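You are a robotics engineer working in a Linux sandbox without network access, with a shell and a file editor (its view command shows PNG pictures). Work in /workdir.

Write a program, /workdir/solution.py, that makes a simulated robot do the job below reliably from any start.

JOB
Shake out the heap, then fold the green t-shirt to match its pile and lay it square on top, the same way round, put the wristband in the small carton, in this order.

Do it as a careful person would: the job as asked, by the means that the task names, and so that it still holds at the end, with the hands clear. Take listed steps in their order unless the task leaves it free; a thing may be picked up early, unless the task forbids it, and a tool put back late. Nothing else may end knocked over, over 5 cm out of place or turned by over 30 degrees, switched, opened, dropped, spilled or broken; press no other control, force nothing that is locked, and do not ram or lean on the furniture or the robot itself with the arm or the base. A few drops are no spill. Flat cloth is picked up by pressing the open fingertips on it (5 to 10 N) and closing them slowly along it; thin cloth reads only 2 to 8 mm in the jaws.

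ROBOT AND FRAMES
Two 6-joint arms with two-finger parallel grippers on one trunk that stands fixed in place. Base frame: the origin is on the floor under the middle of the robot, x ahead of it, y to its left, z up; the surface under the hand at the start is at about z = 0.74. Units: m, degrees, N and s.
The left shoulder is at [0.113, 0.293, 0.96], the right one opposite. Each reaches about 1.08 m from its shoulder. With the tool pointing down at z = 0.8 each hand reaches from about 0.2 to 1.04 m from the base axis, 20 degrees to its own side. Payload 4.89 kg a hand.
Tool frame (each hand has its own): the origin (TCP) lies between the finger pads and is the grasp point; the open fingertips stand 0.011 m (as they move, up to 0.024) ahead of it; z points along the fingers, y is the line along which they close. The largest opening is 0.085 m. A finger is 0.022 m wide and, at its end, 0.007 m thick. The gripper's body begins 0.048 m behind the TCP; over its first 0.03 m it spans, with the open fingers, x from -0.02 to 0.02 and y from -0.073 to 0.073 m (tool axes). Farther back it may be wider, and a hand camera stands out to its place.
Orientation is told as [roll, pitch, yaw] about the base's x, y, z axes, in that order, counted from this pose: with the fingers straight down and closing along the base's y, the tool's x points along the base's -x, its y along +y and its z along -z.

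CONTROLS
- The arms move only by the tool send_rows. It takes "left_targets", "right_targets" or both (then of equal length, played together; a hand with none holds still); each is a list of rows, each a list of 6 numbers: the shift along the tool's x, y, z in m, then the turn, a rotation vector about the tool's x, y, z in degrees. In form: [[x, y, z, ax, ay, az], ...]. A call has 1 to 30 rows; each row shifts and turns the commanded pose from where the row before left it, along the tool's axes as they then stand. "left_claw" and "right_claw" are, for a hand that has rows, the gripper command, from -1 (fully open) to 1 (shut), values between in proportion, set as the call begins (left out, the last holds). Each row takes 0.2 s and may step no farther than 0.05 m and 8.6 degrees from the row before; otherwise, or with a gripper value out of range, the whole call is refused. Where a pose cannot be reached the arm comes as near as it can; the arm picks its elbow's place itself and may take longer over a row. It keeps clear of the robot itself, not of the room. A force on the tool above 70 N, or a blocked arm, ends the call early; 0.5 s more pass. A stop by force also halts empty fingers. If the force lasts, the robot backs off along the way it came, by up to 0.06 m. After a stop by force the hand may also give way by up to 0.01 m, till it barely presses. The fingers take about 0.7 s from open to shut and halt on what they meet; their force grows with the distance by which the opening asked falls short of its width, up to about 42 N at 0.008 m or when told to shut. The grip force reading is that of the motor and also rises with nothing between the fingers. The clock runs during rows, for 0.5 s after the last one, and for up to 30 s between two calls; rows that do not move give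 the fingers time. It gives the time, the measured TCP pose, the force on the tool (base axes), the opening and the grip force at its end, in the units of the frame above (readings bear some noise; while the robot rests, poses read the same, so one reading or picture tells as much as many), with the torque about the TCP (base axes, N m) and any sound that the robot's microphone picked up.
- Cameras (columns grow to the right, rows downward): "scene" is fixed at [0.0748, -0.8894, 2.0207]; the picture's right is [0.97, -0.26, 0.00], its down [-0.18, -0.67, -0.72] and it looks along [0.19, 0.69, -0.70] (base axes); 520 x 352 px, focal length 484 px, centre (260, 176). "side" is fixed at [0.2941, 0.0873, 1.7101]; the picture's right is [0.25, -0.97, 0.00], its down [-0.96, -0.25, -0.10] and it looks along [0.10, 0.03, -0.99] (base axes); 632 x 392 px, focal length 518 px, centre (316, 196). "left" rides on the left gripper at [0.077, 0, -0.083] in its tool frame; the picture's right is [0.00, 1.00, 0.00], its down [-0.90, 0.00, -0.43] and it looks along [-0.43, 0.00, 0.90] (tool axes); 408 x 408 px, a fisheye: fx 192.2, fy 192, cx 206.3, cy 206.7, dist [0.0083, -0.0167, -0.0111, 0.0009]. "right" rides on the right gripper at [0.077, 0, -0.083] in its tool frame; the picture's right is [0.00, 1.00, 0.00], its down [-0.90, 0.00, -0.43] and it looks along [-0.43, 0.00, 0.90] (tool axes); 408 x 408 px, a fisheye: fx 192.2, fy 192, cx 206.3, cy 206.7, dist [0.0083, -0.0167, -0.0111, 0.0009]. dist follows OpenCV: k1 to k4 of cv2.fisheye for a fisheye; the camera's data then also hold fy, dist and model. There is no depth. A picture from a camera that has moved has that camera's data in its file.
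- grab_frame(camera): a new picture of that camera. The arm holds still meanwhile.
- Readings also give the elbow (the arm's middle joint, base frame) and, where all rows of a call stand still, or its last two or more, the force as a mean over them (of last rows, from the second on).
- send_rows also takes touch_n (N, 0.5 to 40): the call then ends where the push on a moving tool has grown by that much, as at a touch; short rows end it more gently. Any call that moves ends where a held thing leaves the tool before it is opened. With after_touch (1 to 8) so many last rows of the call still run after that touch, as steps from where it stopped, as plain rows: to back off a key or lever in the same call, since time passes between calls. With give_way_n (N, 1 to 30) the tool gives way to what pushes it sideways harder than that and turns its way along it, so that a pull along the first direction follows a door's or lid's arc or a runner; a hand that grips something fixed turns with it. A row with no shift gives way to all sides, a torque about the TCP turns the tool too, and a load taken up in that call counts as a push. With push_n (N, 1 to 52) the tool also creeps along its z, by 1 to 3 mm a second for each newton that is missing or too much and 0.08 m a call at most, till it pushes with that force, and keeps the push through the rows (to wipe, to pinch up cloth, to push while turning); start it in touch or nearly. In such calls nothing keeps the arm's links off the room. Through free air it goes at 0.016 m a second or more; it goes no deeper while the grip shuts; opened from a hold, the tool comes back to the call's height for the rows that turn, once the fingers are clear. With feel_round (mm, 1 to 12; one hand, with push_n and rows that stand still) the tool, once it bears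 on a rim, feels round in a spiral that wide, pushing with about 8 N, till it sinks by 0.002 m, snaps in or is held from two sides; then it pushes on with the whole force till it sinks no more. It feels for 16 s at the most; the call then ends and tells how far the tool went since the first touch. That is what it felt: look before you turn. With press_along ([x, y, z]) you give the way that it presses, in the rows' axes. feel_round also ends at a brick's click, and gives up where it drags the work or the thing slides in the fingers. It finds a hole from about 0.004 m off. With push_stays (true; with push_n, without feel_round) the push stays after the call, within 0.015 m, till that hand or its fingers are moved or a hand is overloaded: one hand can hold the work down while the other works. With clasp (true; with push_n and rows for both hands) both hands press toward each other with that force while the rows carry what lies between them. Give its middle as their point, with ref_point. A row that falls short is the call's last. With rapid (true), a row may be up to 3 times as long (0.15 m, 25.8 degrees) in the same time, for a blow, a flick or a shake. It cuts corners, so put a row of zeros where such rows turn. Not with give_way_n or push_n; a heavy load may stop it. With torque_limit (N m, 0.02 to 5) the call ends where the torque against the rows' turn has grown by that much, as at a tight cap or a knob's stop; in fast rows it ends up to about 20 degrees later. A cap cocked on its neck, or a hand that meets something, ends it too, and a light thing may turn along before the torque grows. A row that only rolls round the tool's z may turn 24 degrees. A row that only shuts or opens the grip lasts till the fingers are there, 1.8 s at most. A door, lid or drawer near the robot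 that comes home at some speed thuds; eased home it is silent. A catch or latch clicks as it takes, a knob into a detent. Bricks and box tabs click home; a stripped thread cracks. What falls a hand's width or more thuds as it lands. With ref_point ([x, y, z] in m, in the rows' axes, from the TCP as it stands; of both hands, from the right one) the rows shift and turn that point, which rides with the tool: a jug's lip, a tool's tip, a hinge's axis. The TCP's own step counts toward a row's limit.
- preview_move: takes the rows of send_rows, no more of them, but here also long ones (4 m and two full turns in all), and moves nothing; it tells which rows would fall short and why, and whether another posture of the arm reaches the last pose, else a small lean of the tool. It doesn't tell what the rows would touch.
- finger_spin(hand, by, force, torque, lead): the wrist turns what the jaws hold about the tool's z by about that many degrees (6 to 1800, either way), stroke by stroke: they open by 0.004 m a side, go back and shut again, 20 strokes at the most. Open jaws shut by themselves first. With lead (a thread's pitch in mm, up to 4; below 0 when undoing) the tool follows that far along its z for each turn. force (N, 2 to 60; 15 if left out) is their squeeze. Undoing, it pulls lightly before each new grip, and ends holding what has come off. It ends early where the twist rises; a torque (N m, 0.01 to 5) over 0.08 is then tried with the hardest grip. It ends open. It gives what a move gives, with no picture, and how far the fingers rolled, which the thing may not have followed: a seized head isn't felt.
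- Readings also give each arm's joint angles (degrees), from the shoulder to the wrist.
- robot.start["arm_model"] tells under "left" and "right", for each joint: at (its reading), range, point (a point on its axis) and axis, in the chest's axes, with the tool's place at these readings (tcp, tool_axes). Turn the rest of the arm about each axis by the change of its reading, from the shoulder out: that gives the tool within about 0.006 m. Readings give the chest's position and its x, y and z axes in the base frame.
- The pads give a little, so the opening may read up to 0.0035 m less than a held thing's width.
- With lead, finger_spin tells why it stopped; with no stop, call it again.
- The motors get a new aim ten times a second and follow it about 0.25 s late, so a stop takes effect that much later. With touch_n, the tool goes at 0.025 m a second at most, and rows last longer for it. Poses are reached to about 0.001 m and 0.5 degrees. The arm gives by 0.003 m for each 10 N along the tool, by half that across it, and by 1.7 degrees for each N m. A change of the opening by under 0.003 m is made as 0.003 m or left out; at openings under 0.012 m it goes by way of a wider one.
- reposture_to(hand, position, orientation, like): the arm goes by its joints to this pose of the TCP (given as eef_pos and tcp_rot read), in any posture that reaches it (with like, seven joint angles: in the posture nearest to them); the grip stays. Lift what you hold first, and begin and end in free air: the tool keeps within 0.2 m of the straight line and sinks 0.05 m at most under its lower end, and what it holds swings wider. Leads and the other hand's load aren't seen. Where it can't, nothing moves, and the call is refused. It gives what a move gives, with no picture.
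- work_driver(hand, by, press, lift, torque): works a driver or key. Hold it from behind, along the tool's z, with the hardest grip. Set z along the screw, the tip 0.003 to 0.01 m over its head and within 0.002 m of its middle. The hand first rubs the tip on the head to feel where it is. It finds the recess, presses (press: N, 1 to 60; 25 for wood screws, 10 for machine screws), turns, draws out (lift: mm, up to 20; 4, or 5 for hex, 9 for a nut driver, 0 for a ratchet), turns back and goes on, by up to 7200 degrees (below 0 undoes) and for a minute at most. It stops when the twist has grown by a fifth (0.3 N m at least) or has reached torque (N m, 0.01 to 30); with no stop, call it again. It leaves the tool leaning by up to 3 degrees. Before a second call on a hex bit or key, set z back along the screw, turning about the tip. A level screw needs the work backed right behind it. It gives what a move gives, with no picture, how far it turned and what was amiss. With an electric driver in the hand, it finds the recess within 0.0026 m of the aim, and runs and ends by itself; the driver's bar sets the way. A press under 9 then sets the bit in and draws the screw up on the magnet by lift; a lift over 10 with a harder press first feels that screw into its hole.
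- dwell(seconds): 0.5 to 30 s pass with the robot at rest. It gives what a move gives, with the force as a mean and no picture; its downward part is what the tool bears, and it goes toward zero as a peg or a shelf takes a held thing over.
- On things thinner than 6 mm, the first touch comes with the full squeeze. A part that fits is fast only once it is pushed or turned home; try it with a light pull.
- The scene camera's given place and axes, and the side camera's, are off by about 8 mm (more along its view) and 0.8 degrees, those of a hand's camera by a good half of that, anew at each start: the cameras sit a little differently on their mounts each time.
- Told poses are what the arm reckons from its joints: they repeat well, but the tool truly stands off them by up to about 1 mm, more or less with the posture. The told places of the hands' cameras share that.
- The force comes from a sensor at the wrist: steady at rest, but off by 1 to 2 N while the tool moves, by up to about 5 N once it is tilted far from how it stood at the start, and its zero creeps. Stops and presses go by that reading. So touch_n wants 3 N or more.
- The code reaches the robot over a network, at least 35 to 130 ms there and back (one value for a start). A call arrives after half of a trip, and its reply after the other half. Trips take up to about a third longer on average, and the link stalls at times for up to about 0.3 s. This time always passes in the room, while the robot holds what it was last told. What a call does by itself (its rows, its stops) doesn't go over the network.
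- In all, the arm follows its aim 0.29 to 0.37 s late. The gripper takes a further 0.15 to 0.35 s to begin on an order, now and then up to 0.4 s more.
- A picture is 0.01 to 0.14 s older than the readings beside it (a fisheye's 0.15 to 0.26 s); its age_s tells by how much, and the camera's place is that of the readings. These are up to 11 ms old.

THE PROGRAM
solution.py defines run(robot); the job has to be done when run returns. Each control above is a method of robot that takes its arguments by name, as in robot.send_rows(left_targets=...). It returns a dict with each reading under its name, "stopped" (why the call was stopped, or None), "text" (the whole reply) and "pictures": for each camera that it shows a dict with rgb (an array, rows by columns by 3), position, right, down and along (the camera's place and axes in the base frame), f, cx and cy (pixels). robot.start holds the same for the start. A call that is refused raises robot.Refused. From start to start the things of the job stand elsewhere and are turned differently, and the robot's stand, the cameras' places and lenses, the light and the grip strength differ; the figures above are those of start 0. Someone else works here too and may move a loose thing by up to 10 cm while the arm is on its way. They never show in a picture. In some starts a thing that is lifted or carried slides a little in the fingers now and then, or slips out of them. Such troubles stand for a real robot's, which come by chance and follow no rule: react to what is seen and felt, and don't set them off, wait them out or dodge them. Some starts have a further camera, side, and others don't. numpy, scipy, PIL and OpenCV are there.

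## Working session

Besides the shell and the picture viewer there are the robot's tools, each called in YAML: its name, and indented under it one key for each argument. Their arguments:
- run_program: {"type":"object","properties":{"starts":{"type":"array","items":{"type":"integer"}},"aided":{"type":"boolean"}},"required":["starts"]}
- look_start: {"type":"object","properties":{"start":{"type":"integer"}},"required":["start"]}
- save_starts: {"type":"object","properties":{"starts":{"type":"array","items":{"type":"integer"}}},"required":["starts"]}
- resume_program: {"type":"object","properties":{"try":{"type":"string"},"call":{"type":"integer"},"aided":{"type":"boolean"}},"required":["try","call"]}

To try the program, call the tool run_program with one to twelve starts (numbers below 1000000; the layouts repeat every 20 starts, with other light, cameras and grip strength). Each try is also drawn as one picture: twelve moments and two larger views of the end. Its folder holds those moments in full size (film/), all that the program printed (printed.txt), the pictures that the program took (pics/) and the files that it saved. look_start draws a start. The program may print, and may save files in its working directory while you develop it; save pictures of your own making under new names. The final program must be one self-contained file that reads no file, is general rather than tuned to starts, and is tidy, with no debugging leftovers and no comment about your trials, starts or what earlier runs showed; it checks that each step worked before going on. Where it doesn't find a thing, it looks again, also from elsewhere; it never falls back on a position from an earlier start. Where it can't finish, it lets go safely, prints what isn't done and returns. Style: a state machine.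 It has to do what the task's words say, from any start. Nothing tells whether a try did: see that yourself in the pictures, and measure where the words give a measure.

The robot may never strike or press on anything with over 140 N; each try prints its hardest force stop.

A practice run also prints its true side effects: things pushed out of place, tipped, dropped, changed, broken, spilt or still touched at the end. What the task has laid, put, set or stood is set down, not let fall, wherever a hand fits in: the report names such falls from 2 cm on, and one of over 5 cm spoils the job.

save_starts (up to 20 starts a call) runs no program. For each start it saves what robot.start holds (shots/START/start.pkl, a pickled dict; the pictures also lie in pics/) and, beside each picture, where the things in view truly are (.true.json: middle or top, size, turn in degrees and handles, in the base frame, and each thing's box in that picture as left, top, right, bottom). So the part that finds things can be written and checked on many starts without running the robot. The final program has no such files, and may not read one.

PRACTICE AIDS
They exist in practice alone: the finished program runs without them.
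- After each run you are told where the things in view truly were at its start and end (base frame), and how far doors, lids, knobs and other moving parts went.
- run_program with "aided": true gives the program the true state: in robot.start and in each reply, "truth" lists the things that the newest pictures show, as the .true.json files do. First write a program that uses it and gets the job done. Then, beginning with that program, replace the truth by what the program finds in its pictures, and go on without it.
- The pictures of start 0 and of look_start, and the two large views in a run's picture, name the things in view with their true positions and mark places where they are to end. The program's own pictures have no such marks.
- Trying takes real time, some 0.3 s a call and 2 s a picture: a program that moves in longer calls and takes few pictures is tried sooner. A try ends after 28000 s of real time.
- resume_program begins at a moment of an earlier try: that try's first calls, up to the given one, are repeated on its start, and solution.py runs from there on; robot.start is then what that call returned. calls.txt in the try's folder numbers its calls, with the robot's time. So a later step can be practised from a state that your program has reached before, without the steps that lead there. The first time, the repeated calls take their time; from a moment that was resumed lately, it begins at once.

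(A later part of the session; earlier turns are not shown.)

```bash
cd /workdir; cat src/10_base.py src/15_dev.py src/20_motion.py src/55_exp.py
```

```text
"""Shakes out a heaped t-shirt, folds it, lays it on its pile and then puts the wristband in the carton.

The t-shirt is shaken and drawn out until it lies on its face, spread by its shoulders, folded at both
sides and across, and turned onto the pile so that its collar and print come up. All places come from
the hands' cameras. Job is the state machine; a step that fails lets go and has the table looked at anew.
"""
import time, pickle  #DEV
from collections import Counter
from contextlib import suppress

import cv2
import numpy as np
from scipy import ndimage
from scipy.spatial.transform import Rotation

HANDS = ("left", "right")
SIDE = {"left": 1.0, "right": -1.0}
AHEAD = {"left": 0.0, "right": 0.0}         # the hands' yaws, the jaws closing sideways
INWARD = {"left": -90.0, "right": 90.0}     # the jaws closing lengthwise, the cameras on the outside
UP = np.array([0.0, 0.0, 1.0])
TOOL_DOWN = np.diag([-1.0, 1.0, -1.0])
MAX_OPENING = 0.085
TIP = 0.023                 # fingertips ahead of the TCP, jaws half shut or more
OPEN_TIP, SHUT_TIP = 0.011, 0.0245
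CAMERA_OUT = 0.077          # a hand's camera stands out this far along the tool's x
GIVE = 0.0003               # the arm's give along the tool, m per N
PINCH = 0.045               # the opening from which an edge of cloth is pinched
TRUST = 0.3                 # the share by which a reading at rest corrects the pose that the rows add up to
TAUT = 2.0                  # the pull at which cloth counts as taut, N
FAST = 0.085                # the length of a row through free air
TABLE_DEPTH = 0.80
SHELF_DEPTH, SHELF_HEIGHT = 0.25, 0.56      # the shelf on the far wall, over the table
FREE_BEHIND = 0.24          # free room behind the robot's middle
THING_HEIGHT = 0.05         # of the wristband and of the carton
LEAST_PILE = 0.04           # the height of two folded t-shirts
ROUNDING = 1.04             # how much larger the pile is than its top, which the camera sees
TUG = 0.05                  # how far a t-shirt is drawn by its hem to smooth it
WIDER = 0.016               # the creases lie this far outside the pile's top, as the cloth narrows when it is carried
TAPER = 2.0                 # the sides are folded in further toward the hem, which so stays hidden, degrees
FOLD_ALLOWANCE = (0.018, -0.008), (0.026, 0.008)    # what a crease takes up, at the sleeve and at the hem
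ARC = (0.12, 0.4, 0.0), (0.4, 0.8, 0.3), (0.65, 0.7, 0.7), (0.9, 0.25, 1.0), (1.0, 0.0, 1.0)    # way, rise, lean
HEM_SHORT = 0.05            # the hem is laid this far short of the shoulders
HEM_SPAN, FOLD_SPAN = 0.13, 0.15                    # the hands' distance on the hem and on the last fold
FOLD_PINCH = dict(opening=PINCH, inset=0.015, height=0.0055, lean=20, least=0.0055)     # takes all layers
FOLD_HELD = 0.019           # how far within the last fold the pads hold it
SETTLING = 0.004, 1.5       # a t-shirt that is let go shifts to the right and turns clockwise by this much
PRINT = (0.0, -0.03)        # the middle of the print on a folded t-shirt
PATIENCE = {"assess": 70, "shake": 28, "pull_apart": 28, "spread": 28, "tug": 28, "fold_side": 16}     # else 8
STEPS = ("shaking out the heap", "folding the t-shirt", "laying it on its pile", "putting the wristband in the carton")


def say(*a):  #DEV
    with open("log.txt", "a") as f: print(*a, file=f)  #DEV


# ------------------------------------------------------------------ geometry

def unit(v):
    v = np.asarray(v, float)
    return v / (np.linalg.norm(v) + 1e-12)


def heading(degrees):
    return np.array([np.cos(np.radians(degrees)), np.sin(np.radians(degrees))])


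def bearing(v):
    return float(np.degrees(np.arctan2(v[1], v[0])))


def wrap(degrees, period=360.0):
    return (degrees + period / 2) % period - period / 2


def at(xy, z):
    return np.array([xy[0], xy[1], z], float)


def turn(axis, degrees):
    return Rotation.from_rotvec(unit(axis) * np.radians(degrees)).as_matrix()


def tool(yaw=0.0, point=None, lean=0.0):
    """Tool axes: fingers down and turned by yaw, then leant to point toward a level direction."""
    axes = turn(UP, yaw) @ TOOL_DOWN
    return axes if point is None else leant(axes, point, lean)


def leant(axes, point, lean):
    return turn(np.cross(at(point, 0.0), UP), lean) @ axes


class Frame:
    """A place and a heading on the table. Own coordinates: across (to the left), along."""

    def __init__(self, origin, angle):
        self.origin, self.angle = np.array(origin[:2], float), float(angle)
        self.along, self.across = heading(angle), heading(angle + 90)

    def world(self, points):
        points = np.asarray(points, float)
        return self.origin + points[..., :1] * self.across + points[..., 1:2] * self.along

    def own(self, points):
        d = np.asarray(points, float)[..., :2] - self.origin
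        return np.stack([d @ self.across, d @ self.along], -1)


def resample(line, spacing):
    line = np.asarray(line, float)
    s = np.r_[0, np.cumsum(np.linalg.norm(np.diff(line, axis=0), axis=1))]
    t = np.linspace(0, s[-1], max(int(s[-1] / spacing), 1) + 1)
    return np.stack([np.interp(t, s, line[:, k]) for k in range(line.shape[1])], 1)


ARM_MODEL = {'left': {'at': [-22.56, -27.4, 0.0, 123.3, 95.87, 89.98, -22.54], 'range': [[-170.0, 170.0], [-95.0, 112.0], [0.0, 0.0], [2.0, 164.0], [-66.0, 273.0], [-170.0, 170.0], [-175.0, 175.0]], 'point': [[0.06, 0.42, 0.0], [0.113, 0.2926, 0.0], [0.113, 0.2926, 0.0], [-0.1179, 0.3385, 0.3773], [0.2421, 0.4881, 0.3371], [0.2909, 0.3708, 0.3371], [0.3832, 0.4091, 0.237]], 'axis': [[0.0, 0.0, -1.0], [-0.3837, 0.9235, 0.0], [0.0, 0.0, 0.0], [-0.3837, 0.9235, 0.0], [0.3837, -0.9235, 0.0], [0.9235, 0.3837, -0.0005], [0.0003, 0.0005, 1.0]], 'slides': [False, False, False, False, False, False, False], 'tcp': [0.3832, 0.4091, 0.095], 'tool_axes': [[-1.0, -0.0004, 0.0003], [-0.0004, 1.0, -0.0005], [-0.0003, -0.0005, -1.0]]}, 'right': {'at': [22.91, 16.59, 0.0, 90.71, 107.36, 90.0, 22.92], 'range': [[-170.0, 170.0], [-95.0, 112.0], [0.0, 0.0], [2.0, 164.0], [-66.0, 273.0], [-170.0, 170.0], [-175.0, 175.0]], 'point': [[0.06, -0.42, 0.0], [0.0063, -0.2929, 0.0], [0.0063, -0.2929, 0.0], [0.169, -0.3663, 0.4073], [0.5138, -0.2206, 0.2908], [0.4644, -0.1036, 0.2908], [0.5566, -0.0647, 0.1909]], 'axis': [[0.0, 0.0, 1.0], [-0.3893, 0.9211, 0.0], [0.0, 0.0, 0.0], [-0.3893, 0.9211, 0.0], [0.3893, -0.9211, 0.0], [-0.9211, -0.3893, -0.0011], [0.001, 0.0004, -1.0]], 'slides': [False, False, False, False, False, False, False], 'tcp': [0.5567, -0.0646, 0.0488], 'tool_axes': [[-1.0, 0.0002, -0.001], [0.0002, 1.0, 0.0004], [0.001, 0.0004, -1.0]]}}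  #DEV
LAYOUTS = [[0.3832, 0.4091, 1.0549], [0.3897, 0.4027, 1.0241], [0.4582, 0.323, 1.0887], [0.459, 0.3215, 1.0991], [0.4316, 0.3576, 1.1061], [0.3797, 0.4126, 1.0722], [0.3986, 0.3938, 1.1127], [0.4005, 0.3921, 1.0831], [0.4692, 0.3652, 1.0887], [0.3862, 0.407, 1.0261], [0.4207, 0.3701, 1.0473], [0.4431, 0.4112, 1.0912], [0.4031, 0.3894, 1.0558], [0.3678, 0.4954, 1.0465], [0.3945, 0.3979, 1.0675], [0.3753, 0.4172, 1.0678], [0.412, 0.3797, 1.0277], [0.4893, 0.3888, 1.0689], [0.4342, 0.3543, 1.0527], [0.5193, 0.371, 1.0295]]  #DEV
# -------------------------------------------------------------------- motion

class Setback(Exception):
    """A step did not go as planned; the hands let go and the table is looked at anew."""


class Room:
    """What the arms have to keep clear of. The edges are filled in from a picture."""

    def __init__(self):
        self.table = 0.74
        self.near, self.far, self.left = 0.18, 0.98, 0.68

    @property
    def front(self):
        """Where the part of the table begins that the hands can work on."""
        return max(self.near, 0.24)

    def admits(self, balls):
        x, y, z, radius = balls.T
        under_shelf = (x + radius > self.far - SHELF_DEPTH) & (z + radius > self.table + SHELF_HEIGHT)
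        at_wall = (x + radius > self.far) | (y + radius > self.left + 0.015)
        return not np.any(under_shelf | at_wall | (x - radius < -FREE_BEHIND))


class Kinematics:
    """One arm, from the model that the robot gives of itself."""

    def __init__(self, model, chest):
        joints = [k for k, (low, high) in enumerate(model["range"]) if high > low]
        self.home, self.limits, self.points, self.axes = (
            np.array(model[key], float)[joints] for key in ("at", "range", "point", "axis"))
        self.joints = joints
        self.points += chest
        self.tcp, self.tool = np.array(model["tcp"]) + chest, np.array(model["tool_axes"]).T

    def forward(self, angles):
        turns = Rotation.from_rotvec(self.axes * np.radians(angles - self.home)[:, None]).as_matrix()
        axes, shift, points, lines = np.eye(3), np.zeros(3), [], []
        for point, line, step in zip(self.points, self.axes, turns):
            points.append(axes @ point + shift)
            lines.append(axes @ line)
            shift, axes = shift + axes @ (point - step @ point), axes @ step
        return axes @ self.tcp + shift, axes @ self.tool, np.array(points), np.array(lines)

    def solve(self, position, axes, angles, bends=(12.0, 162.0)):
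        """Joint angles for a pose, with the arm neither fully stretched nor fully folded, or None."""
        for _ in range(30):
            tcp, now, points, lines = self.forward(angles)
            error = np.r_[position - tcp, 0.3 * Rotation.from_matrix(axes @ now.T).as_rotvec()]
            if np.linalg.norm(error) < 0.001:
                return angles if bends[0] < angles[2] < bends[1] else None
            rates = np.r_[np.cross(lines, tcp - points).T, 0.3 * lines.T]
            step = np.degrees(rates.T @ np.linalg.solve(rates @ rates.T + 1e-4 * np.eye(6), error))
            angles = np.clip(angles + step * min(1, 30 / np.abs(step).max()), *self.limits.T)
        return None

    def balls(self, angles, spare=0.0):
        """Balls (x, y, z, radius) that cover the arm down to the fingertips, its bulky parts with some to spare."""
        tcp, axes, points, _ = self.forward(angles)
        ahead, side = axes[:, 2], unit((points[1] - points[0]) * [1, 1, 0])
        wrist, elbow = tcp - 0.242 * ahead, points[2] + 0.131 * side
        links = [(points[1], elbow, 0.055 + spare), (elbow, points[2], 0.062 + spare), (points[2], points[3], 0.045),
                 (points[3] + 0.02 * unit(points[3] - points[4]), points[4], 0.045),
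                 (points[4], wrist, 0.045), (wrist - 0.02 * ahead, tcp - 0.1 * ahead, 0.043),
                 (tcp - 0.07 * ahead - 0.035 * axes[:, 1], tcp - 0.07 * ahead + 0.035 * axes[:, 1], 0.025 + spare),
                 (tcp, tcp - 0.07 * ahead, 0.015), (tcp - 0.1 * ahead, tcp - 0.09 * ahead + 0.08 * axes[:, 0], 0.02)]
        share = np.linspace(0, 1, 8)[:, None]
        return np.vstack([np.c_[a + share * (b - a), np.full(8, radius)] for a, b, radius in links])


def descent(poses, height):
    """The stations that come down to poses from that far above them, slowly at the end."""
    return [dict({hand: (position + above * UP, axes) for hand, (position, axes) in poses.items()}, step=step)
            for above, step in ((height, FAST), (0.02, 0.048), (0.0, 0.01))]


class Arms:
    """Both arms, moved by poses (position, axes) in the base frame."""

    def __init__(self, robot, room):
        self.robot, self.room, self.reading = robot, room, robot.start
        model = robot.start["arm_model"]  #FINAL
        model = robot.start.get("arm_model") or ARM_MODEL  #DEV
        self.arm = {h: Kinematics(model[h], np.array(robot.start["chest position"])) for h in HANDS}
        self.pose = {h: self.measured(h) for h in HANDS}
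        self.gripping, self.settled = set(), True
        self.camera_error = {h: np.zeros(3) for h in HANDS}     # in the tool's axes
        self.t0, self.calls = time.time(), 0  #DEV

    def measured(self, hand):
        axes = Rotation.from_euler("xyz", self.reading[hand + "_tcp_rot"], degrees=True).as_matrix()
        return np.array(self.reading[hand + "_eef_pos"], float), axes @ TOOL_DOWN

    def position(self, hand):
        return self.pose[hand][0]

    def axes(self, hand):
        return self.pose[hand][1]

    def opening(self, hand):
        return self.reading[hand + "_gripper_width"]

    def force(self, hand):
        return np.array(self.reading[hand + "_contact_force"], float)

    def angles(self, hand):
        return np.array(self.reading[hand + "_joint angles"], float)[self.arm[hand].joints]

    def holds(self, hand):
        return hand in self.gripping and self.opening(hand) > 0.00015

    def admits(self, hand, pose):
        angles = self.arm[hand].solve(*pose, self.arm[hand].home * [0, 1, 1, 1, 1, 0], bends=(20.0, 157.0))
        return angles is not None and self.room.admits(self.arm[hand].balls(angles))

    def eased(self, hand, position, axes, way=None, headroom=(0.0,)):
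        """The pose, leant about the fingertips as far as reach and room ask: along way, else toward the left wall."""
        for way in (self.outward(hand, position) if way is None else way, heading(90)):
            for lean in sorted(range(-30, 61, 5), key=lambda lean: abs(lean - 1)):
                tilted = leant(axes, way, lean)
                place = position + TIP * (axes - tilted)[:, 2]
                if all(self.admits(hand, (place + above * UP, tilted)) for above in headroom):
                    return place, tilted
        return position, axes

    def outward(self, hand, point):
        return unit(np.asarray(point)[:2] - self.arm[hand].points[0, :2])

    def plan(self, stations, step, turn_step):
        """One pose for each row and hand. A station names poses by hand, and may set step or rows."""
        paths = {h: [self.pose[h]] for h in HANDS if any(h in station for station in stations)}
        for station in stations:
            legs = {}
            for hand, path in paths.items():
                position, axes = station.get(hand, path[-1])
                legs[hand] = position - path[-1][0], Rotation.from_matrix(path[-1][1].T @ axes).as_rotvec()
            rows = int(np.ceil(max([station.get("rows", 1)] + [
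                max(np.linalg.norm(shift) / station.get("step", step), np.degrees(np.linalg.norm(spin)) / turn_step)
                for shift, spin in legs.values()])))
            for hand, (shift, spin) in legs.items():
                position, axes = paths[hand][-1]
                paths[hand] += [(position + shift * k / rows, axes @ Rotation.from_rotvec(spin * k / rows).as_matrix())
                                for k in range(1, rows + 1)]
        return paths

    def objection(self, paths, margin=0.005):
        """Why the paths can't be gone, or None."""
        angles = {h: self.angles(h) for h in HANDS}
        for k in range(1, len(next(iter(paths.values())))):
            for hand, path in paths.items():
                angles[hand] = self.arm[hand].solve(*path[k], angles[hand])
                if angles[hand] is None:
                    return f"the {hand} hand can't reach {np.round(path[k][0], 2)}"
                if not self.room.admits(self.arm[hand].balls(angles[hand])):
                    return f"the {hand} arm would meet the room at {np.round(path[k][0], 2)}"
            a, b = (self.arm[hand].balls(angles[hand], spare=0.016) for hand in HANDS)
            if (np.linalg.norm(a[:, None, :3] - b[None, :, :3], axis=2) - a[:, None, 3] - b[None, :, 3]).min() < margin:
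                return "the arms would meet"
        return None

    def can(self, *stations, margin=0.005):
        return self.objection(self.plan(stations, 0.05, 12.0), margin) is None

    def move(self, *stations, step=0.048, jaws=None, **options):
        """Goes through the stations. True if it was stopped by the touch that was asked for."""
        rapid = max(station.get("step", step) for station in stations) > 0.05
        paths = self.plan(stations, step, 16.0 if rapid else 8.4)
        objection = self.objection(paths)
        if objection:
            raise Setback(objection)
        if rapid:
            options["rapid"] = True
        for hand, opening in (jaws or {}).items():
            options[hand + "_claw"] = 1 - 2 * opening / MAX_OPENING
        for first in range(0, len(next(iter(paths.values()))) - 1, 30):
            pieces = {hand: path[first:first + 31] for hand, path in paths.items()}
            rows = {hand + "_targets": [[*map(float, a.T @ (q - p)),
                                         *map(float, Rotation.from_matrix(a.T @ b).as_rotvec(degrees=True))]
                                        for (p, a), (q, b) in zip(piece, piece[1:])]
                    for hand, piece in pieces.items()}
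            try:
                self.reading, self.settled = self.robot.send_rows(**rows, **options), False
            except self.robot.Refused as refusal:
                raise Setback(str(refusal)) from refusal
            self.pose.update({hand: piece[-1] for hand, piece in pieces.items()})
            self.log(pieces)  #DEV
            stop = self.reading["stopped"]
            short = any(np.linalg.norm(self.measured(h)[0] - self.position(h)) > 0.02 for h in pieces)
            if stop or short:
                self.pose.update({hand: self.measured(hand) for hand in pieces})
                if "touch_n" in options and stop:
                    return True
                say(self.reading["text"])  #DEV
                raise Setback(stop or "an arm fell short")
        return False

    def set_jaws(self, hands, opening, gripping=False):
        self.gripping = self.gripping | set(hands) if gripping else self.gripping - set(hands)
        self.move({hand: self.pose[hand] for hand in hands}, jaws={hand: opening for hand in hands})

    def shifted(self, hands, by):
        return {hand: self.eased(hand, self.position(hand) + by, self.axes(hand)) for hand in hands}

    def settle(self):
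        """Lets the arms come to rest, and draws the poses that the rows add up to toward the measured ones."""
        self.reading, self.settled = self.robot.dwell(seconds=0.5), True
        self.calls += 1  #DEV
        for hand, (position, axes) in self.pose.items():
            place, turned = self.measured(hand)
            spin = Rotation.from_matrix(axes.T @ turned).as_rotvec()
            self.pose[hand] = position + TRUST * (place - position), axes @ Rotation.from_rotvec(TRUST * spin).as_matrix()
            say("    off", hand, (1000 * (place - position)).round(1), np.degrees(spin).round(2))  #DEV

    def picture(self, hand):
        """A picture from a hand's camera, once the arm has come to rest."""
        if not self.settled:
            self.settle()
        reply = self.robot.grab_frame(camera=hand)
        self.truth = reply.get("truth"); self.calls += 1  #DEV
        camera = reply["pictures"][hand]
        return dict(camera, position=camera["position"] - self.axes(hand) @ self.camera_error[hand])

    def log(self, hands):  #DEV
        r = self.reading; self.calls += 1  #DEV
        say("    #%d t%.1f r%.0f" % (self.calls, r["time_s"], time.time() - self.t0), *["%s %s %s w%.1f F%s" % (h[0], np.round(r[h + "_eef_pos"], 3).tolist(), [round(v) for v in r[h + "_tcp_rot"]], 1000 * self.opening(h), [round(v) for v in self.force(h)]) for h in hands], r["stopped"] or "", *[x for x in r["text"].split("\n") if ":" not in x])  #DEV


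RESUME_FROM, RESUME_STATE, STOP_AFTER = "", None, None  #DEV
TIME_CAP = 420  #DEV
EXPERIMENT = [{}, dict(inset=-0.002), dict(inset=0.013), dict(end=[(0.115, 0.075, 0), (0.10, 0.033, 0)]), dict(end=[(0.16, 0.07, -10), (0.10, 0.035, -25)])]  #DEV
def variant(number, resumed):  #DEV
    import os, json  #DEV
    if resumed:  #DEV
        names = sorted(os.listdir("/workdir/tmp/queue"))  #DEV
        if not names: return {}  #DEV
        chosen = json.load(open("/workdir/tmp/queue/" + names[0])); os.remove("/workdir/tmp/queue/" + names[0])  #DEV
        return chosen  #DEV
    return json.load(open("/workdir/tmp/variants.json")).get(str(number), {})  #DEV
```

```bash
cd /workdir; cat src/30_vision.py src/40_shirt.py src/50_things.py; cat tools/build.py; cat tmp/t14b.py
```

```text
# -------------------------------------------------------------------- vision

CELL = 0.002
X_FAR, X_NEAR, Y_LEFT, Y_RIGHT = 1.14, 0.12, 0.72, -0.82
GRID = np.stack(np.meshgrid(np.arange(X_FAR, X_NEAR, -CELL), np.arange(Y_LEFT, Y_RIGHT, -CELL),
                            indexing="ij"), -1).astype(np.float32)
RING = 0.035 * np.array([heading(angle) for angle in range(0, 360, 10)])


def to_cell(points):
    points = np.asarray(points, float)
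    return np.stack([(Y_LEFT - points[..., 1]) / CELL, (X_FAR - points[..., 0]) / CELL], -1)


def from_cell(cells):
    cells = np.asarray(cells, float)
    return np.stack([X_FAR - cells[..., 1] * CELL, Y_LEFT - cells[..., 0] * CELL], -1)


def sample(image, points):
    cells = to_cell(points)
    return ndimage.map_coordinates(image, [cells[..., 1], cells[..., 0]], order=1, mode="nearest")


def filled(polygon):
    mask = np.zeros(GRID.shape[:2], np.uint8)
    cv2.fillPoly(mask, [np.round(to_cell(polygon) * 16).astype(np.int32)], 1, shift=4)
    return mask > 0


def disc(radius):
    size = 2 * int(round(radius / CELL)) + 1
    return cv2.getStructuringElement(cv2.MORPH_ELLIPSE, (size, size))


def grown(mask, by):
    grow = cv2.dilate if by > 0 else cv2.erode
    return grow(mask.astype(np.uint8), disc(abs(by))) > 0


def patches(mask, least_area):
    """The connected parts of a mask, holes filled, largest first."""
    contours, _ = cv2.findContours(mask.astype(np.uint8), cv2.RETR_EXTERNAL, cv2.CHAIN_APPROX_NONE)
    contours = [c for c in contours if cv2.contourArea(c) * CELL ** 2 >= least_area]
    return [Patch(c) for c in sorted(contours, key=cv2.contourArea, reverse=True)]


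class Patch:
    """A region of the table, as a mask and as an outline."""

    def __init__(self, contour):
        mask = np.zeros(GRID.shape[:2], np.uint8)
        cv2.drawContours(mask, [contour], -1, 1, cv2.FILLED)
        self.mask = mask > 0
        self.points = GRID[self.mask].astype(float)
        self.area = len(self.points) * CELL ** 2
        self.centre = self.points.mean(0)
        line = ndimage.gaussian_filter1d(from_cell(contour[:, 0]), 1.0, axis=0, mode="wrap")
        self.outline = resample(np.vstack([line, line[:1]]), 0.003)[:-1]
        self._distance = None

    def distance(self, points):
        """Signed distance to the outline, negative inside."""
        if self._distance is None:
            inside = self.mask.astype(np.uint8)
            field = (cv2.distanceTransform(1 - inside, cv2.DIST_L2, 5)
                     - cv2.distanceTransform(inside, cv2.DIST_L2, 5))
            self._distance = cv2.GaussianBlur((field - 0.5 * np.sign(field)) * CELL, (0, 0), 0.8)
        return sample(self._distance, points)

    def inward(self, point, reach=0.035):
        """The direction from a point of the outline into the region."""
        near = self.points[np.linalg.norm(self.points - point, axis=1) < reach]
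        return unit((near.mean(0) if len(near) else self.centre) - point)

    def nearest(self, point):
        return self.outline[np.argmin(np.linalg.norm(self.outline - point, axis=1))]


def project(camera, points):
    """Picture columns and rows of points of the base frame, and whether they are in view."""
    axes = np.array([camera["right"], camera["down"], camera["along"]], np.float32)
    x, y, z = np.moveaxis((points - np.asarray(camera["position"], np.float32)) @ axes.T, -1, 0)
    radius = np.hypot(x, y) + 1e-9
    angle = np.arctan2(radius, z)
    k1, k2, k3, k4 = (float(k) for k in camera["dist"])
    square = angle * angle
    scale = angle * (1 + square * (k1 + square * (k2 + square * (k3 + square * k4)))) / radius
    return camera["cx"] + camera["f"] * scale * x, camera["cy"] + camera["fy"] * scale * y, angle < 1.07


def mount_error(camera, tips, axes):
    """How much higher a hand's camera is told than it sits, from how far apart the open fingertips seem to it."""
    step, gap = 0.0002, 0.0
    for side in (1, -1):
        lines = (tips + np.linspace(-0.016, 0.016, 17)[:, None, None] * axes[:, 0]
                 + side * step * np.arange(300)[:, None] * axes[:, 1])
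        column, row, _ = project(camera, lines)
        grey = ndimage.map_coordinates(np.mean(camera["rgb"], 2), [row, column], order=1)
        light = grey > 0.6 * np.median(grey[:, :100], axis=1, keepdims=True)
        gap += step * np.sort(np.cumprod(light, axis=1).sum(1))[2]
    return (tips - camera["position"]) @ axes[:, 2] * (1 - MAX_OPENING / max(gap, step))


class TopView:
    """A hand camera's picture, drawn from straight above on a level plane."""

    def __init__(self, camera, z):
        self.eye, self.z = np.asarray(camera["position"], float), z
        column, row, self.seen = project(camera, np.dstack([GRID, np.full(GRID.shape[:2], z, np.float32)]))
        picture = np.asarray(camera["rgb"], np.float32)
        self.rgb = cv2.remap(picture, column.astype(np.float32), row.astype(np.float32), cv2.INTER_LINEAR)
        self.rgb *= self.seen[..., None]
        colours = self.rgb[::6, ::6][self.seen[::6, ::6]]
        pale = colours[np.ptp(colours, axis=1) < 0.35 * colours.max(1)]
        bright = pale[pale.sum(1) >= np.percentile(pale.sum(1), 40)]
        self.colour = cv2.GaussianBlur(self.rgb / np.median(bright, axis=0).astype(np.float32), (0, 0), 0.7)
        self.red, self.green, self.blue = np.moveaxis(self.colour, -1, 0)

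    def cloth(self):
        tint = (self.green - self.red) / (self.green + 0.04)
        mask = (tint > 0.22) & (self.green - self.blue > 0.1 * self.green + 0.01) & (self.green > 0.07)
        return cv2.morphologyEx(mask.astype(np.uint8), cv2.MORPH_OPEN, disc(CELL)) > 0

    def raised(self, points, z):
        """Where points of this view truly lie if they are at the height z."""
        return self.eye[:2] + (np.asarray(points) - self.eye[:2]) * (self.eye[2] - z) / (self.eye[2] - self.z)

    def lowered(self, points, z):
        """Where points at the height z show in this view."""
        return self.eye[:2] + (np.asarray(points) - self.eye[:2]) * (self.eye[2] - self.z) / (self.eye[2] - z)

    def behind(self, centre, radius):
        """The part of this view that a ball hides."""
        rays = np.dstack([GRID, np.full(GRID.shape[:2], self.z)]) - self.eye
        return np.linalg.norm(np.cross(rays, centre - self.eye), axis=2) < radius * np.linalg.norm(rays, axis=2)


# ------------------------------------------------------------- shirt outline

# Half of the flat shirt, from the middle of the collar's top: across, and along toward the hem.
NECK, COLLAR, SEAM, ARM = (0.0, 0.016), (0.055, 0.0), (0.145, 0.050), (0.190, 0.076)
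CUFF_TOP, CUFF_LOW, HEM = (0.259, 0.129), (0.208, 0.199), (0.168, 0.472)
ARMPIT = (0.168, 0.186)  #DEV
NECKLINE = [NECK, (0.022, 0.014), (0.042, 0.008), COLLAR]
SHOULDER_WEIGHTS = np.array([3.0, 1.0, 1.0])     # of the misfits of the neckline and the two shoulders


def mirrored(points, side=-1.0):
    return np.asarray(points, float) * [side, 1.0]


def traced(half, spacing=0.008):
    """Points and outward normals along a piece of the outline and its mirror image."""
    line = resample(np.vstack([mirrored(half)[:0:-1], half]), spacing)
    tangent = np.gradient(line, axis=0)
    tangent /= np.linalg.norm(tangent, axis=1, keepdims=True)
    return line, np.stack([tangent[:, 1], -tangent[:, 0]], 1)


def snapped(patch, frame, points, slack=0.006, rounds=12):
    """The frame moved so that the given own points come onto the patch's outline."""
    for _ in range(rounds):
        world = frame.world(points)
        gap = patch.distance(world)
        slope = np.stack([patch.distance(world + d) - patch.distance(world - d)
                          for d in np.eye(2) * CELL], 1) / (2 * CELL)
        arm = world - frame.origin
        rows = np.c_[slope, arm[:, 0] * slope[:, 1] - arm[:, 1] * slope[:, 0]]
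        weighted = rows.T / (1 + (gap / slack) ** 2) ** 2
        step = -np.linalg.solve(weighted @ rows + np.diag([0.3, 0.3, 0.003]), weighted @ gap)
        frame = Frame(frame.origin + step[:2], frame.angle + np.degrees(step[2]))
    return frame


def misfit(patch, world, normals, gap=0.02, angle=30.0):
    """0 for a point that lies on the outline and faces its way, 1 for one that is off by gap or by angle."""
    slope = [patch.distance(world + 0.004 * d) - patch.distance(world - 0.004 * d)
             for d in (normals[..., ::-1] * [-1, 1], normals)]
    return np.minimum(np.abs(patch.distance(world)) / gap + np.abs(np.degrees(np.arctan2(*slope))) / angle, 1.0)


def find_shoulders(patch):
    """The frame in which collar and shoulders best fit the outline, and the misfit of the three."""
    points, normals = traced(NECKLINE + [SEAM, ARM])
    parts = [np.abs(points[:, 0]) < 0.065, points[:, 0] >= 0.065, points[:, 0] <= -0.065]

    def rate(costs):
        return np.stack([costs[..., part].mean(-1) for part in parts], -1)

    def turned(vectors, angle):
        c, s = np.cos(angle)[..., None], np.sin(angle)[..., None]
        return np.stack([vectors[:, 1] * c - vectors[:, 0] * s, vectors[:, 1] * s + vectors[:, 0] * c], -1)

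    line = patch.outline
    chord = (np.roll(line, -12, 0) - np.roll(line, 12, 0))[::2]
    angles = np.arctan2(chord[:, 1], chord[:, 0]) + np.pi / 2
    inward = np.c_[np.cos(angles), np.sin(angles)]
    angles += np.pi * (patch.distance(line[::2] + 0.01 * inward) > patch.distance(line[::2] - 0.01 * inward))
    angles = (angles[:, None] + np.radians([-16, -8, 0, 8, 16])).ravel()
    origins = np.repeat(line[::2], 5, 0) - NECK[1] * np.c_[np.cos(angles), np.sin(angles)]
    coarse = rate(misfit(patch, origins[:, None] + turned(points, angles), turned(normals, angles), 0.04, 60.0))
    rank, body, best = 2 * coarse[:, 0] + coarse[:, 1:].min(1) + 0.5 * coarse[:, 1:].max(1), body_line(patch), None
    if body:
        across, along = body.own(origins).T
        rank += 9 * ((np.abs(across) > 0.025) | (along > 0) | (np.abs(wrap(np.degrees(angles) - body.angle)) > 15))
    for k in np.argsort(rank)[:16]:
        frame = snapped(patch, Frame(origins[k], np.degrees(angles[k])), points)
        costs = [misfit(patch, frame.world(points[parts[0]]), frame.world(normals[parts[0]]) - frame.origin).mean()]
        grips = []
        for side, part in ((1, parts[1]), (-1, parts[2])):
            hinge = mirrored(COLLAR, side)
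            swung = [Frame(frame.world(hinge), frame.angle + swing) for swing in range(-15, 16, 3)]
            fits = [misfit(patch, f.world(points[part] - hinge), f.world(normals[part]) - f.origin).mean()
                    for f in swung]
            costs.append(min(fits))
            grips.append(swung[int(np.argmin(fits))])
        if best is None or costs @ SHOULDER_WEIGHTS < best[1] @ SHOULDER_WEIGHTS:
            best = frame, np.array(costs), grips
    return best


class Layout:
    """A t-shirt's outline in a frame that heads from the collar to the hem."""

    def __init__(self, patch, frame):
        self.patch, self.frame = patch, frame
        self.points, self.outline = frame.own(patch.points), frame.own(patch.outline)
        self.size = np.ptp(self.outline, axis=0)

    def edge(self, side, along):
        """How far out the cloth reaches on one side, at a distance from the collar."""
        near = self.outline[np.abs(self.outline[:, 1] - along) < 0.006, 0]
        return float(np.max(side * near)) if len(near) else 0.0

    def end(self, across, way=1.0):
        """Where the cloth ends toward the hem, or toward the collar, at a distance from the middle."""
        near = self.outline[np.abs(self.outline[:, 0] - across) < 0.006, 1]
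        return way * float(np.max(way * near)) if len(near) else 0.0

    def middles(self, alongs):
        """Points halfway between the two sides."""
        return np.array([[(self.edge(1, along) - self.edge(-1, along)) / 2, along] for along in alongs])

    def reaches(self):
        """How far a folded t-shirt's four edges lie from the origin, for the most part and at the farthest."""
        along = np.linspace(-0.08, 0.08, 17)
        usual = [np.median([way * self.end(a, way) if axis else self.edge(way, a) for a in along])
                 for way in (1, -1) for axis in (0, 1)]
        return np.array(usual), np.r_[self.outline.max(0), -self.outline.min(0)]

    def sleeve(self, side):
        """The share of a sleeve that lies outside the body."""
        shape = np.array([(0.18, 0.07), CUFF_TOP, CUFF_LOW, (0.18, 0.19)], np.float32)
        out = (side * self.points[:, 0] > 0.18) & (self.points[:, 1] < 0.24)
        return out.sum() * CELL ** 2 / cv2.contourArea(shape)

    def is_wide(self):
        """Whether the t-shirt points away and has its full width from the chest to the hem."""
        halves = np.array([[self.edge(side, along) for side in (1, -1)] for along in (0.24, 0.34, 0.44)])
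        say("flat?", round(self.frame.angle), np.round(halves.ravel(), 3), round(-self.shortfall(), 3), np.round([self.sleeve(1), self.sleeve(-1)], 2))  #DEV
        return abs(self.frame.angle) < 20 and np.abs(halves - HEM[0]).max() < 0.02 and halves.sum(1).min() > 0.315

    def shortfall(self):
        """How much of the t-shirt's length is lost in ridges or turned under."""
        top = np.vstack([mirrored([SEAM, COLLAR]), [NECK, COLLAR, SEAM]])
        hem = np.median([self.end(across) for across in top[:, 0]])
        return HEM[1] - hem + np.mean([self.end(across, -1) - along for across, along in top])

    def is_smooth(self, shortfall):
        """Whether the t-shirt has its length but for that much, and both sleeves out."""
        return self.shortfall() < shortfall and min(self.sleeve(1), self.sleeve(-1)) > 0.55

    def cuff(self, side):
        """The outermost point of a sleeve."""
        line = self.outline[self.outline[:, 1] < 0.24]
        reach = side * line[:, 0]
        return self.patch.nearest(self.frame.world(line[reach > reach.max() - 0.008].mean(0)))


def spread_layout(patch, collar):
    """The layout of a t-shirt that lies spread out, along the line from its collar to the middle of its lower half."""
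    layout = Layout(patch, Frame(collar, bearing(patch.centre - collar)))
    middle = layout.frame.world(layout.middles(np.linspace(0.28, 0.42, 8)).mean(0))
    return Layout(patch, Frame(collar, bearing(middle - collar)))


def centred(patch, frame, alongs):
    """The layout along the line that runs halfway between the two sides, at these distances from a frame's origin."""
    middles = Layout(patch, frame).middles(alongs)
    slope, offset = np.polyfit(middles[:, 1], middles[:, 0], 1)
    return Layout(patch, Frame(frame.world([offset, 0.0]), frame.angle + np.degrees(np.arctan(slope))))


def body_line(patch):
    """The middle line of a t-shirt whose lower half lies at its full width and points away, else None."""
    alongs = np.linspace(0.0, 0.16, 9)
    layout = centred(patch, centred(patch, Frame(patch.centre, 0.0), alongs).frame, alongs)
    widths = np.array([layout.edge(1, along) + layout.edge(-1, along) for along in alongs])
    return layout.frame if np.abs(widths - 2 * HEM[0]).max() < 0.025 else None


def folded_layout(patch):
    """The layout of a t-shirt with its sides folded in, from its middle and along its middle line."""
    frame, size = boxed(patch.outline)
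    return centred(patch, frame, np.linspace(0.05 - size[1] / 2, size[1] / 2 - 0.03, 12))


# ------------------------------------------------------ table, pile and carton

def table_edges(view):
    """The near and the left edge of the table, from the steps in brightness."""
    grey = np.where(view.seen & ~grown(view.cloth(), 0.01), np.log(view.blue + 0.1), np.inf)
    xs, ys = GRID[:, 0, 0], GRID[0, :, 1]

    def drops(lines):
        counts = np.isfinite(lines).sum(1)
        profile = np.where(counts > 20, np.sort(lines, 1)[np.arange(len(lines)), counts // 3], np.nan)
        return np.nan_to_num(np.roll(profile, 3) - np.roll(profile, -3))

    step = drops(grey[:, np.abs(ys - view.eye[1]) < 0.3]) * ((xs > 0.14) & (xs < 0.36))
    first = np.argmax(step > 0.5 * step.max())
    near = float(xs[first + np.argmax(step[first:first + 6])])
    step = -drops(grey[(xs > near + 0.02) & (xs < near + 0.4)].T) * ((ys > 0.45) & (ys < 0.7))
    return near, float(ys[np.argmax(step)])


def boxed(points):
    """The smallest rectangle round points: a frame at its middle that heads away, and its sizes."""
    centre, _, angle = cv2.minAreaRect(np.asarray(points, np.float32))
    frame = Frame(centre, wrap(angle, 90.0))
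    return frame, np.ptp(frame.own(points), axis=0)


def corners(frame, size):
    return frame.world(np.array([[1, 1], [-1, 1], [-1, -1], [1, -1]]) * np.asarray(size) / 2)


def band_mask(view):
    warm = np.minimum(view.red, view.green)
    mask = (view.blue < 0.55 * warm) & (view.green > 0.78 * view.red) & (view.red > 0.85 * view.green) & (warm > 0.12)
    return cv2.morphologyEx(mask.astype(np.uint8), cv2.MORPH_CLOSE, disc(0.008)) > 0


def carton_mask(view):
    return ((view.green < 0.82 * view.red) & (view.blue < 0.68 * view.red) & (view.green > 0.45 * view.red)
            & (view.red > 0.12))


def print_of(view, patch):
    """The points of the pale print that lie within a patch of cloth."""
    around = grown(patch.mask, 0.03) & ~patch.mask
    pale = view.red > 0.5 * (np.median(view.red[patch.mask]) + np.median(view.red[around]))
    return GRID[pale & grown(patch.mask, -0.012)].astype(float)


def creases_of(view, patch):
    """The points within a patch of cloth that lie in narrow shadows."""
    plain = np.minimum(view.green, np.median(view.green[patch.mask]))
    around = cv2.morphologyEx(plain, cv2.MORPH_CLOSE, disc(0.01))
    return GRID[(view.green < 0.85 * around) & grown(patch.mask, -0.012)].astype(float)


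def height_between(first, second, region):
    """The height of a level, patterned region, from two views of it."""
    points = GRID[filled(region)].astype(float)
    heights = first.z + np.arange(-0.05, 0.06, 0.001)
    own = sample(first.red, points)
    scores = [np.corrcoef(own, sample(second.red, second.lowered(first.raised(points, z), z)))[0, 1] for z in heights]
    return float(heights[np.argmax(scores)])


import glob,sys,re
final='final' in sys.argv
out=[]
for f in sorted(glob.glob('/workdir/src/[0-9]*.py')):
    for l in open(f):
        t=l.rstrip('\n')
        if t.endswith('#DEV'):
            if not final: out.append(t)
        elif t.endswith('#FINAL'):
            if final: out.append(t[:-6].rstrip())
        else: out.append(t)
s='\n'.join(out)+'\n'
if final:
    s=re.sub(r'\n{4,}','\n\n\n',s); s=re.sub(r'\n\n\n(    )',r'\n\n\1',s).lstrip('\n')
open(sys.argv[2] if len(sys.argv)>2 else '/workdir/solution.py','w').write(s)
compile(s,'s','exec'); print(len(s.split('\n')),'lines')
# kinematic dry run of the folding, stacking and band states over extreme layouts
import sys,os,glob,json; sys.path.insert(0,'/workdir/tools')
from mock import *
globals().update(G)
os.chdir('/workdir/tmp/mock')
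def poly(fr,half): return patches(filled(fr.world(np.vstack([half,mirrored(half)[::-1]]))),0)[0]
class V: 
    colour=np.zeros(GRID.shape[:2]+(3,))
def trial(near,mid,pile,yaw,ang=0,dy=0):
    for f in glob.glob('*'): os.remove(f)
    global GAP; GAP=[]
    m=Mock(10,[]); m.gaps=GAP; m.grab_frame=lambda camera: dict(pictures={camera:None}); J=Job(m); J.draw=lambda *a,**k:None; J.arms.truth=None
    J.room.near,J.room.far,J.room.left=near,near+0.8,mid+0.59; J.middle=mid
    J.things=np.array([[0.5,mid+0.28]]); J.pile,J.pile_size,J.pile_top=Frame(pile,yaw),np.array([0.209,0.233]),0.781
    J.arms.move({h:J.look_pose(h) for h in HANDS},step=FAST)
    fr=Frame((J.room.front+0.10,mid+dy),ang); half=np.array(NECKLINE+[SEAM,ARM,CUFF_TOP,CUFF_LOW,ARMPIT,HEM]); strip=np.array(NECKLINE+[(0.105,0.028),(0.105,0.472)])
    flat=poly(fr,half); one=patches(filled(fr.world(np.vstack([strip,mirrored(half)[::-1]]))),0)[0]
    seq=[one,poly(fr,strip),poly(fr,strip),poly(fr,np.array([(0.105,0),(0.105,0.235)]))]
    J.find_shirt=lambda *a: seq.pop(0); J.find_pile=lambda: True
    J.layout=Layout(flat,fr); J.tug(); J.sides=[1,-1]; st=J.fold_side
    try:
        while st.__name__!='inspect': name=st.__name__; st=st()
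        res='ok'
    except Setback as e: res=f'{name} {J.sides}: {e}'
    print([round(min(g for g,t in GAP[a:b]),3) for a,b in ((0,len(GAP)),)],min(GAP)[1],near,mid,pile,yaw,ang,res,[l for l in open('log.txt').read().split('\n') if l.startswith(('lean','hands'))])
for a in [(0.18,-0.04,(0.35,-0.429),3),(0.18,-0.04,(0.363,-0.447),7),(0.23,-0.045,(0.41,-0.46),7),(0.18,-0.04,(0.365,-0.44),-5),(0.18,-0.04,(0.365,-0.44),10),(0.23,-0.01,(0.44,-0.42),26),(0.23,-0.04,(0.445,-0.455),-8),(0.285,-0.04,(0.475,-0.46),0),(0.285,0.055,(0.475,-0.35),0),(0.285,0.055,(0.475,-0.35),0,5),(0.285,-0.04,(0.475,-0.46),0,-5)]: trial(*a)
```

```bash
cd /workdir; python tools/build.py dev; cat tmp/variants.json; grep -c "#DEV" solution.py
```

```text
1429 lines
{}
96
```

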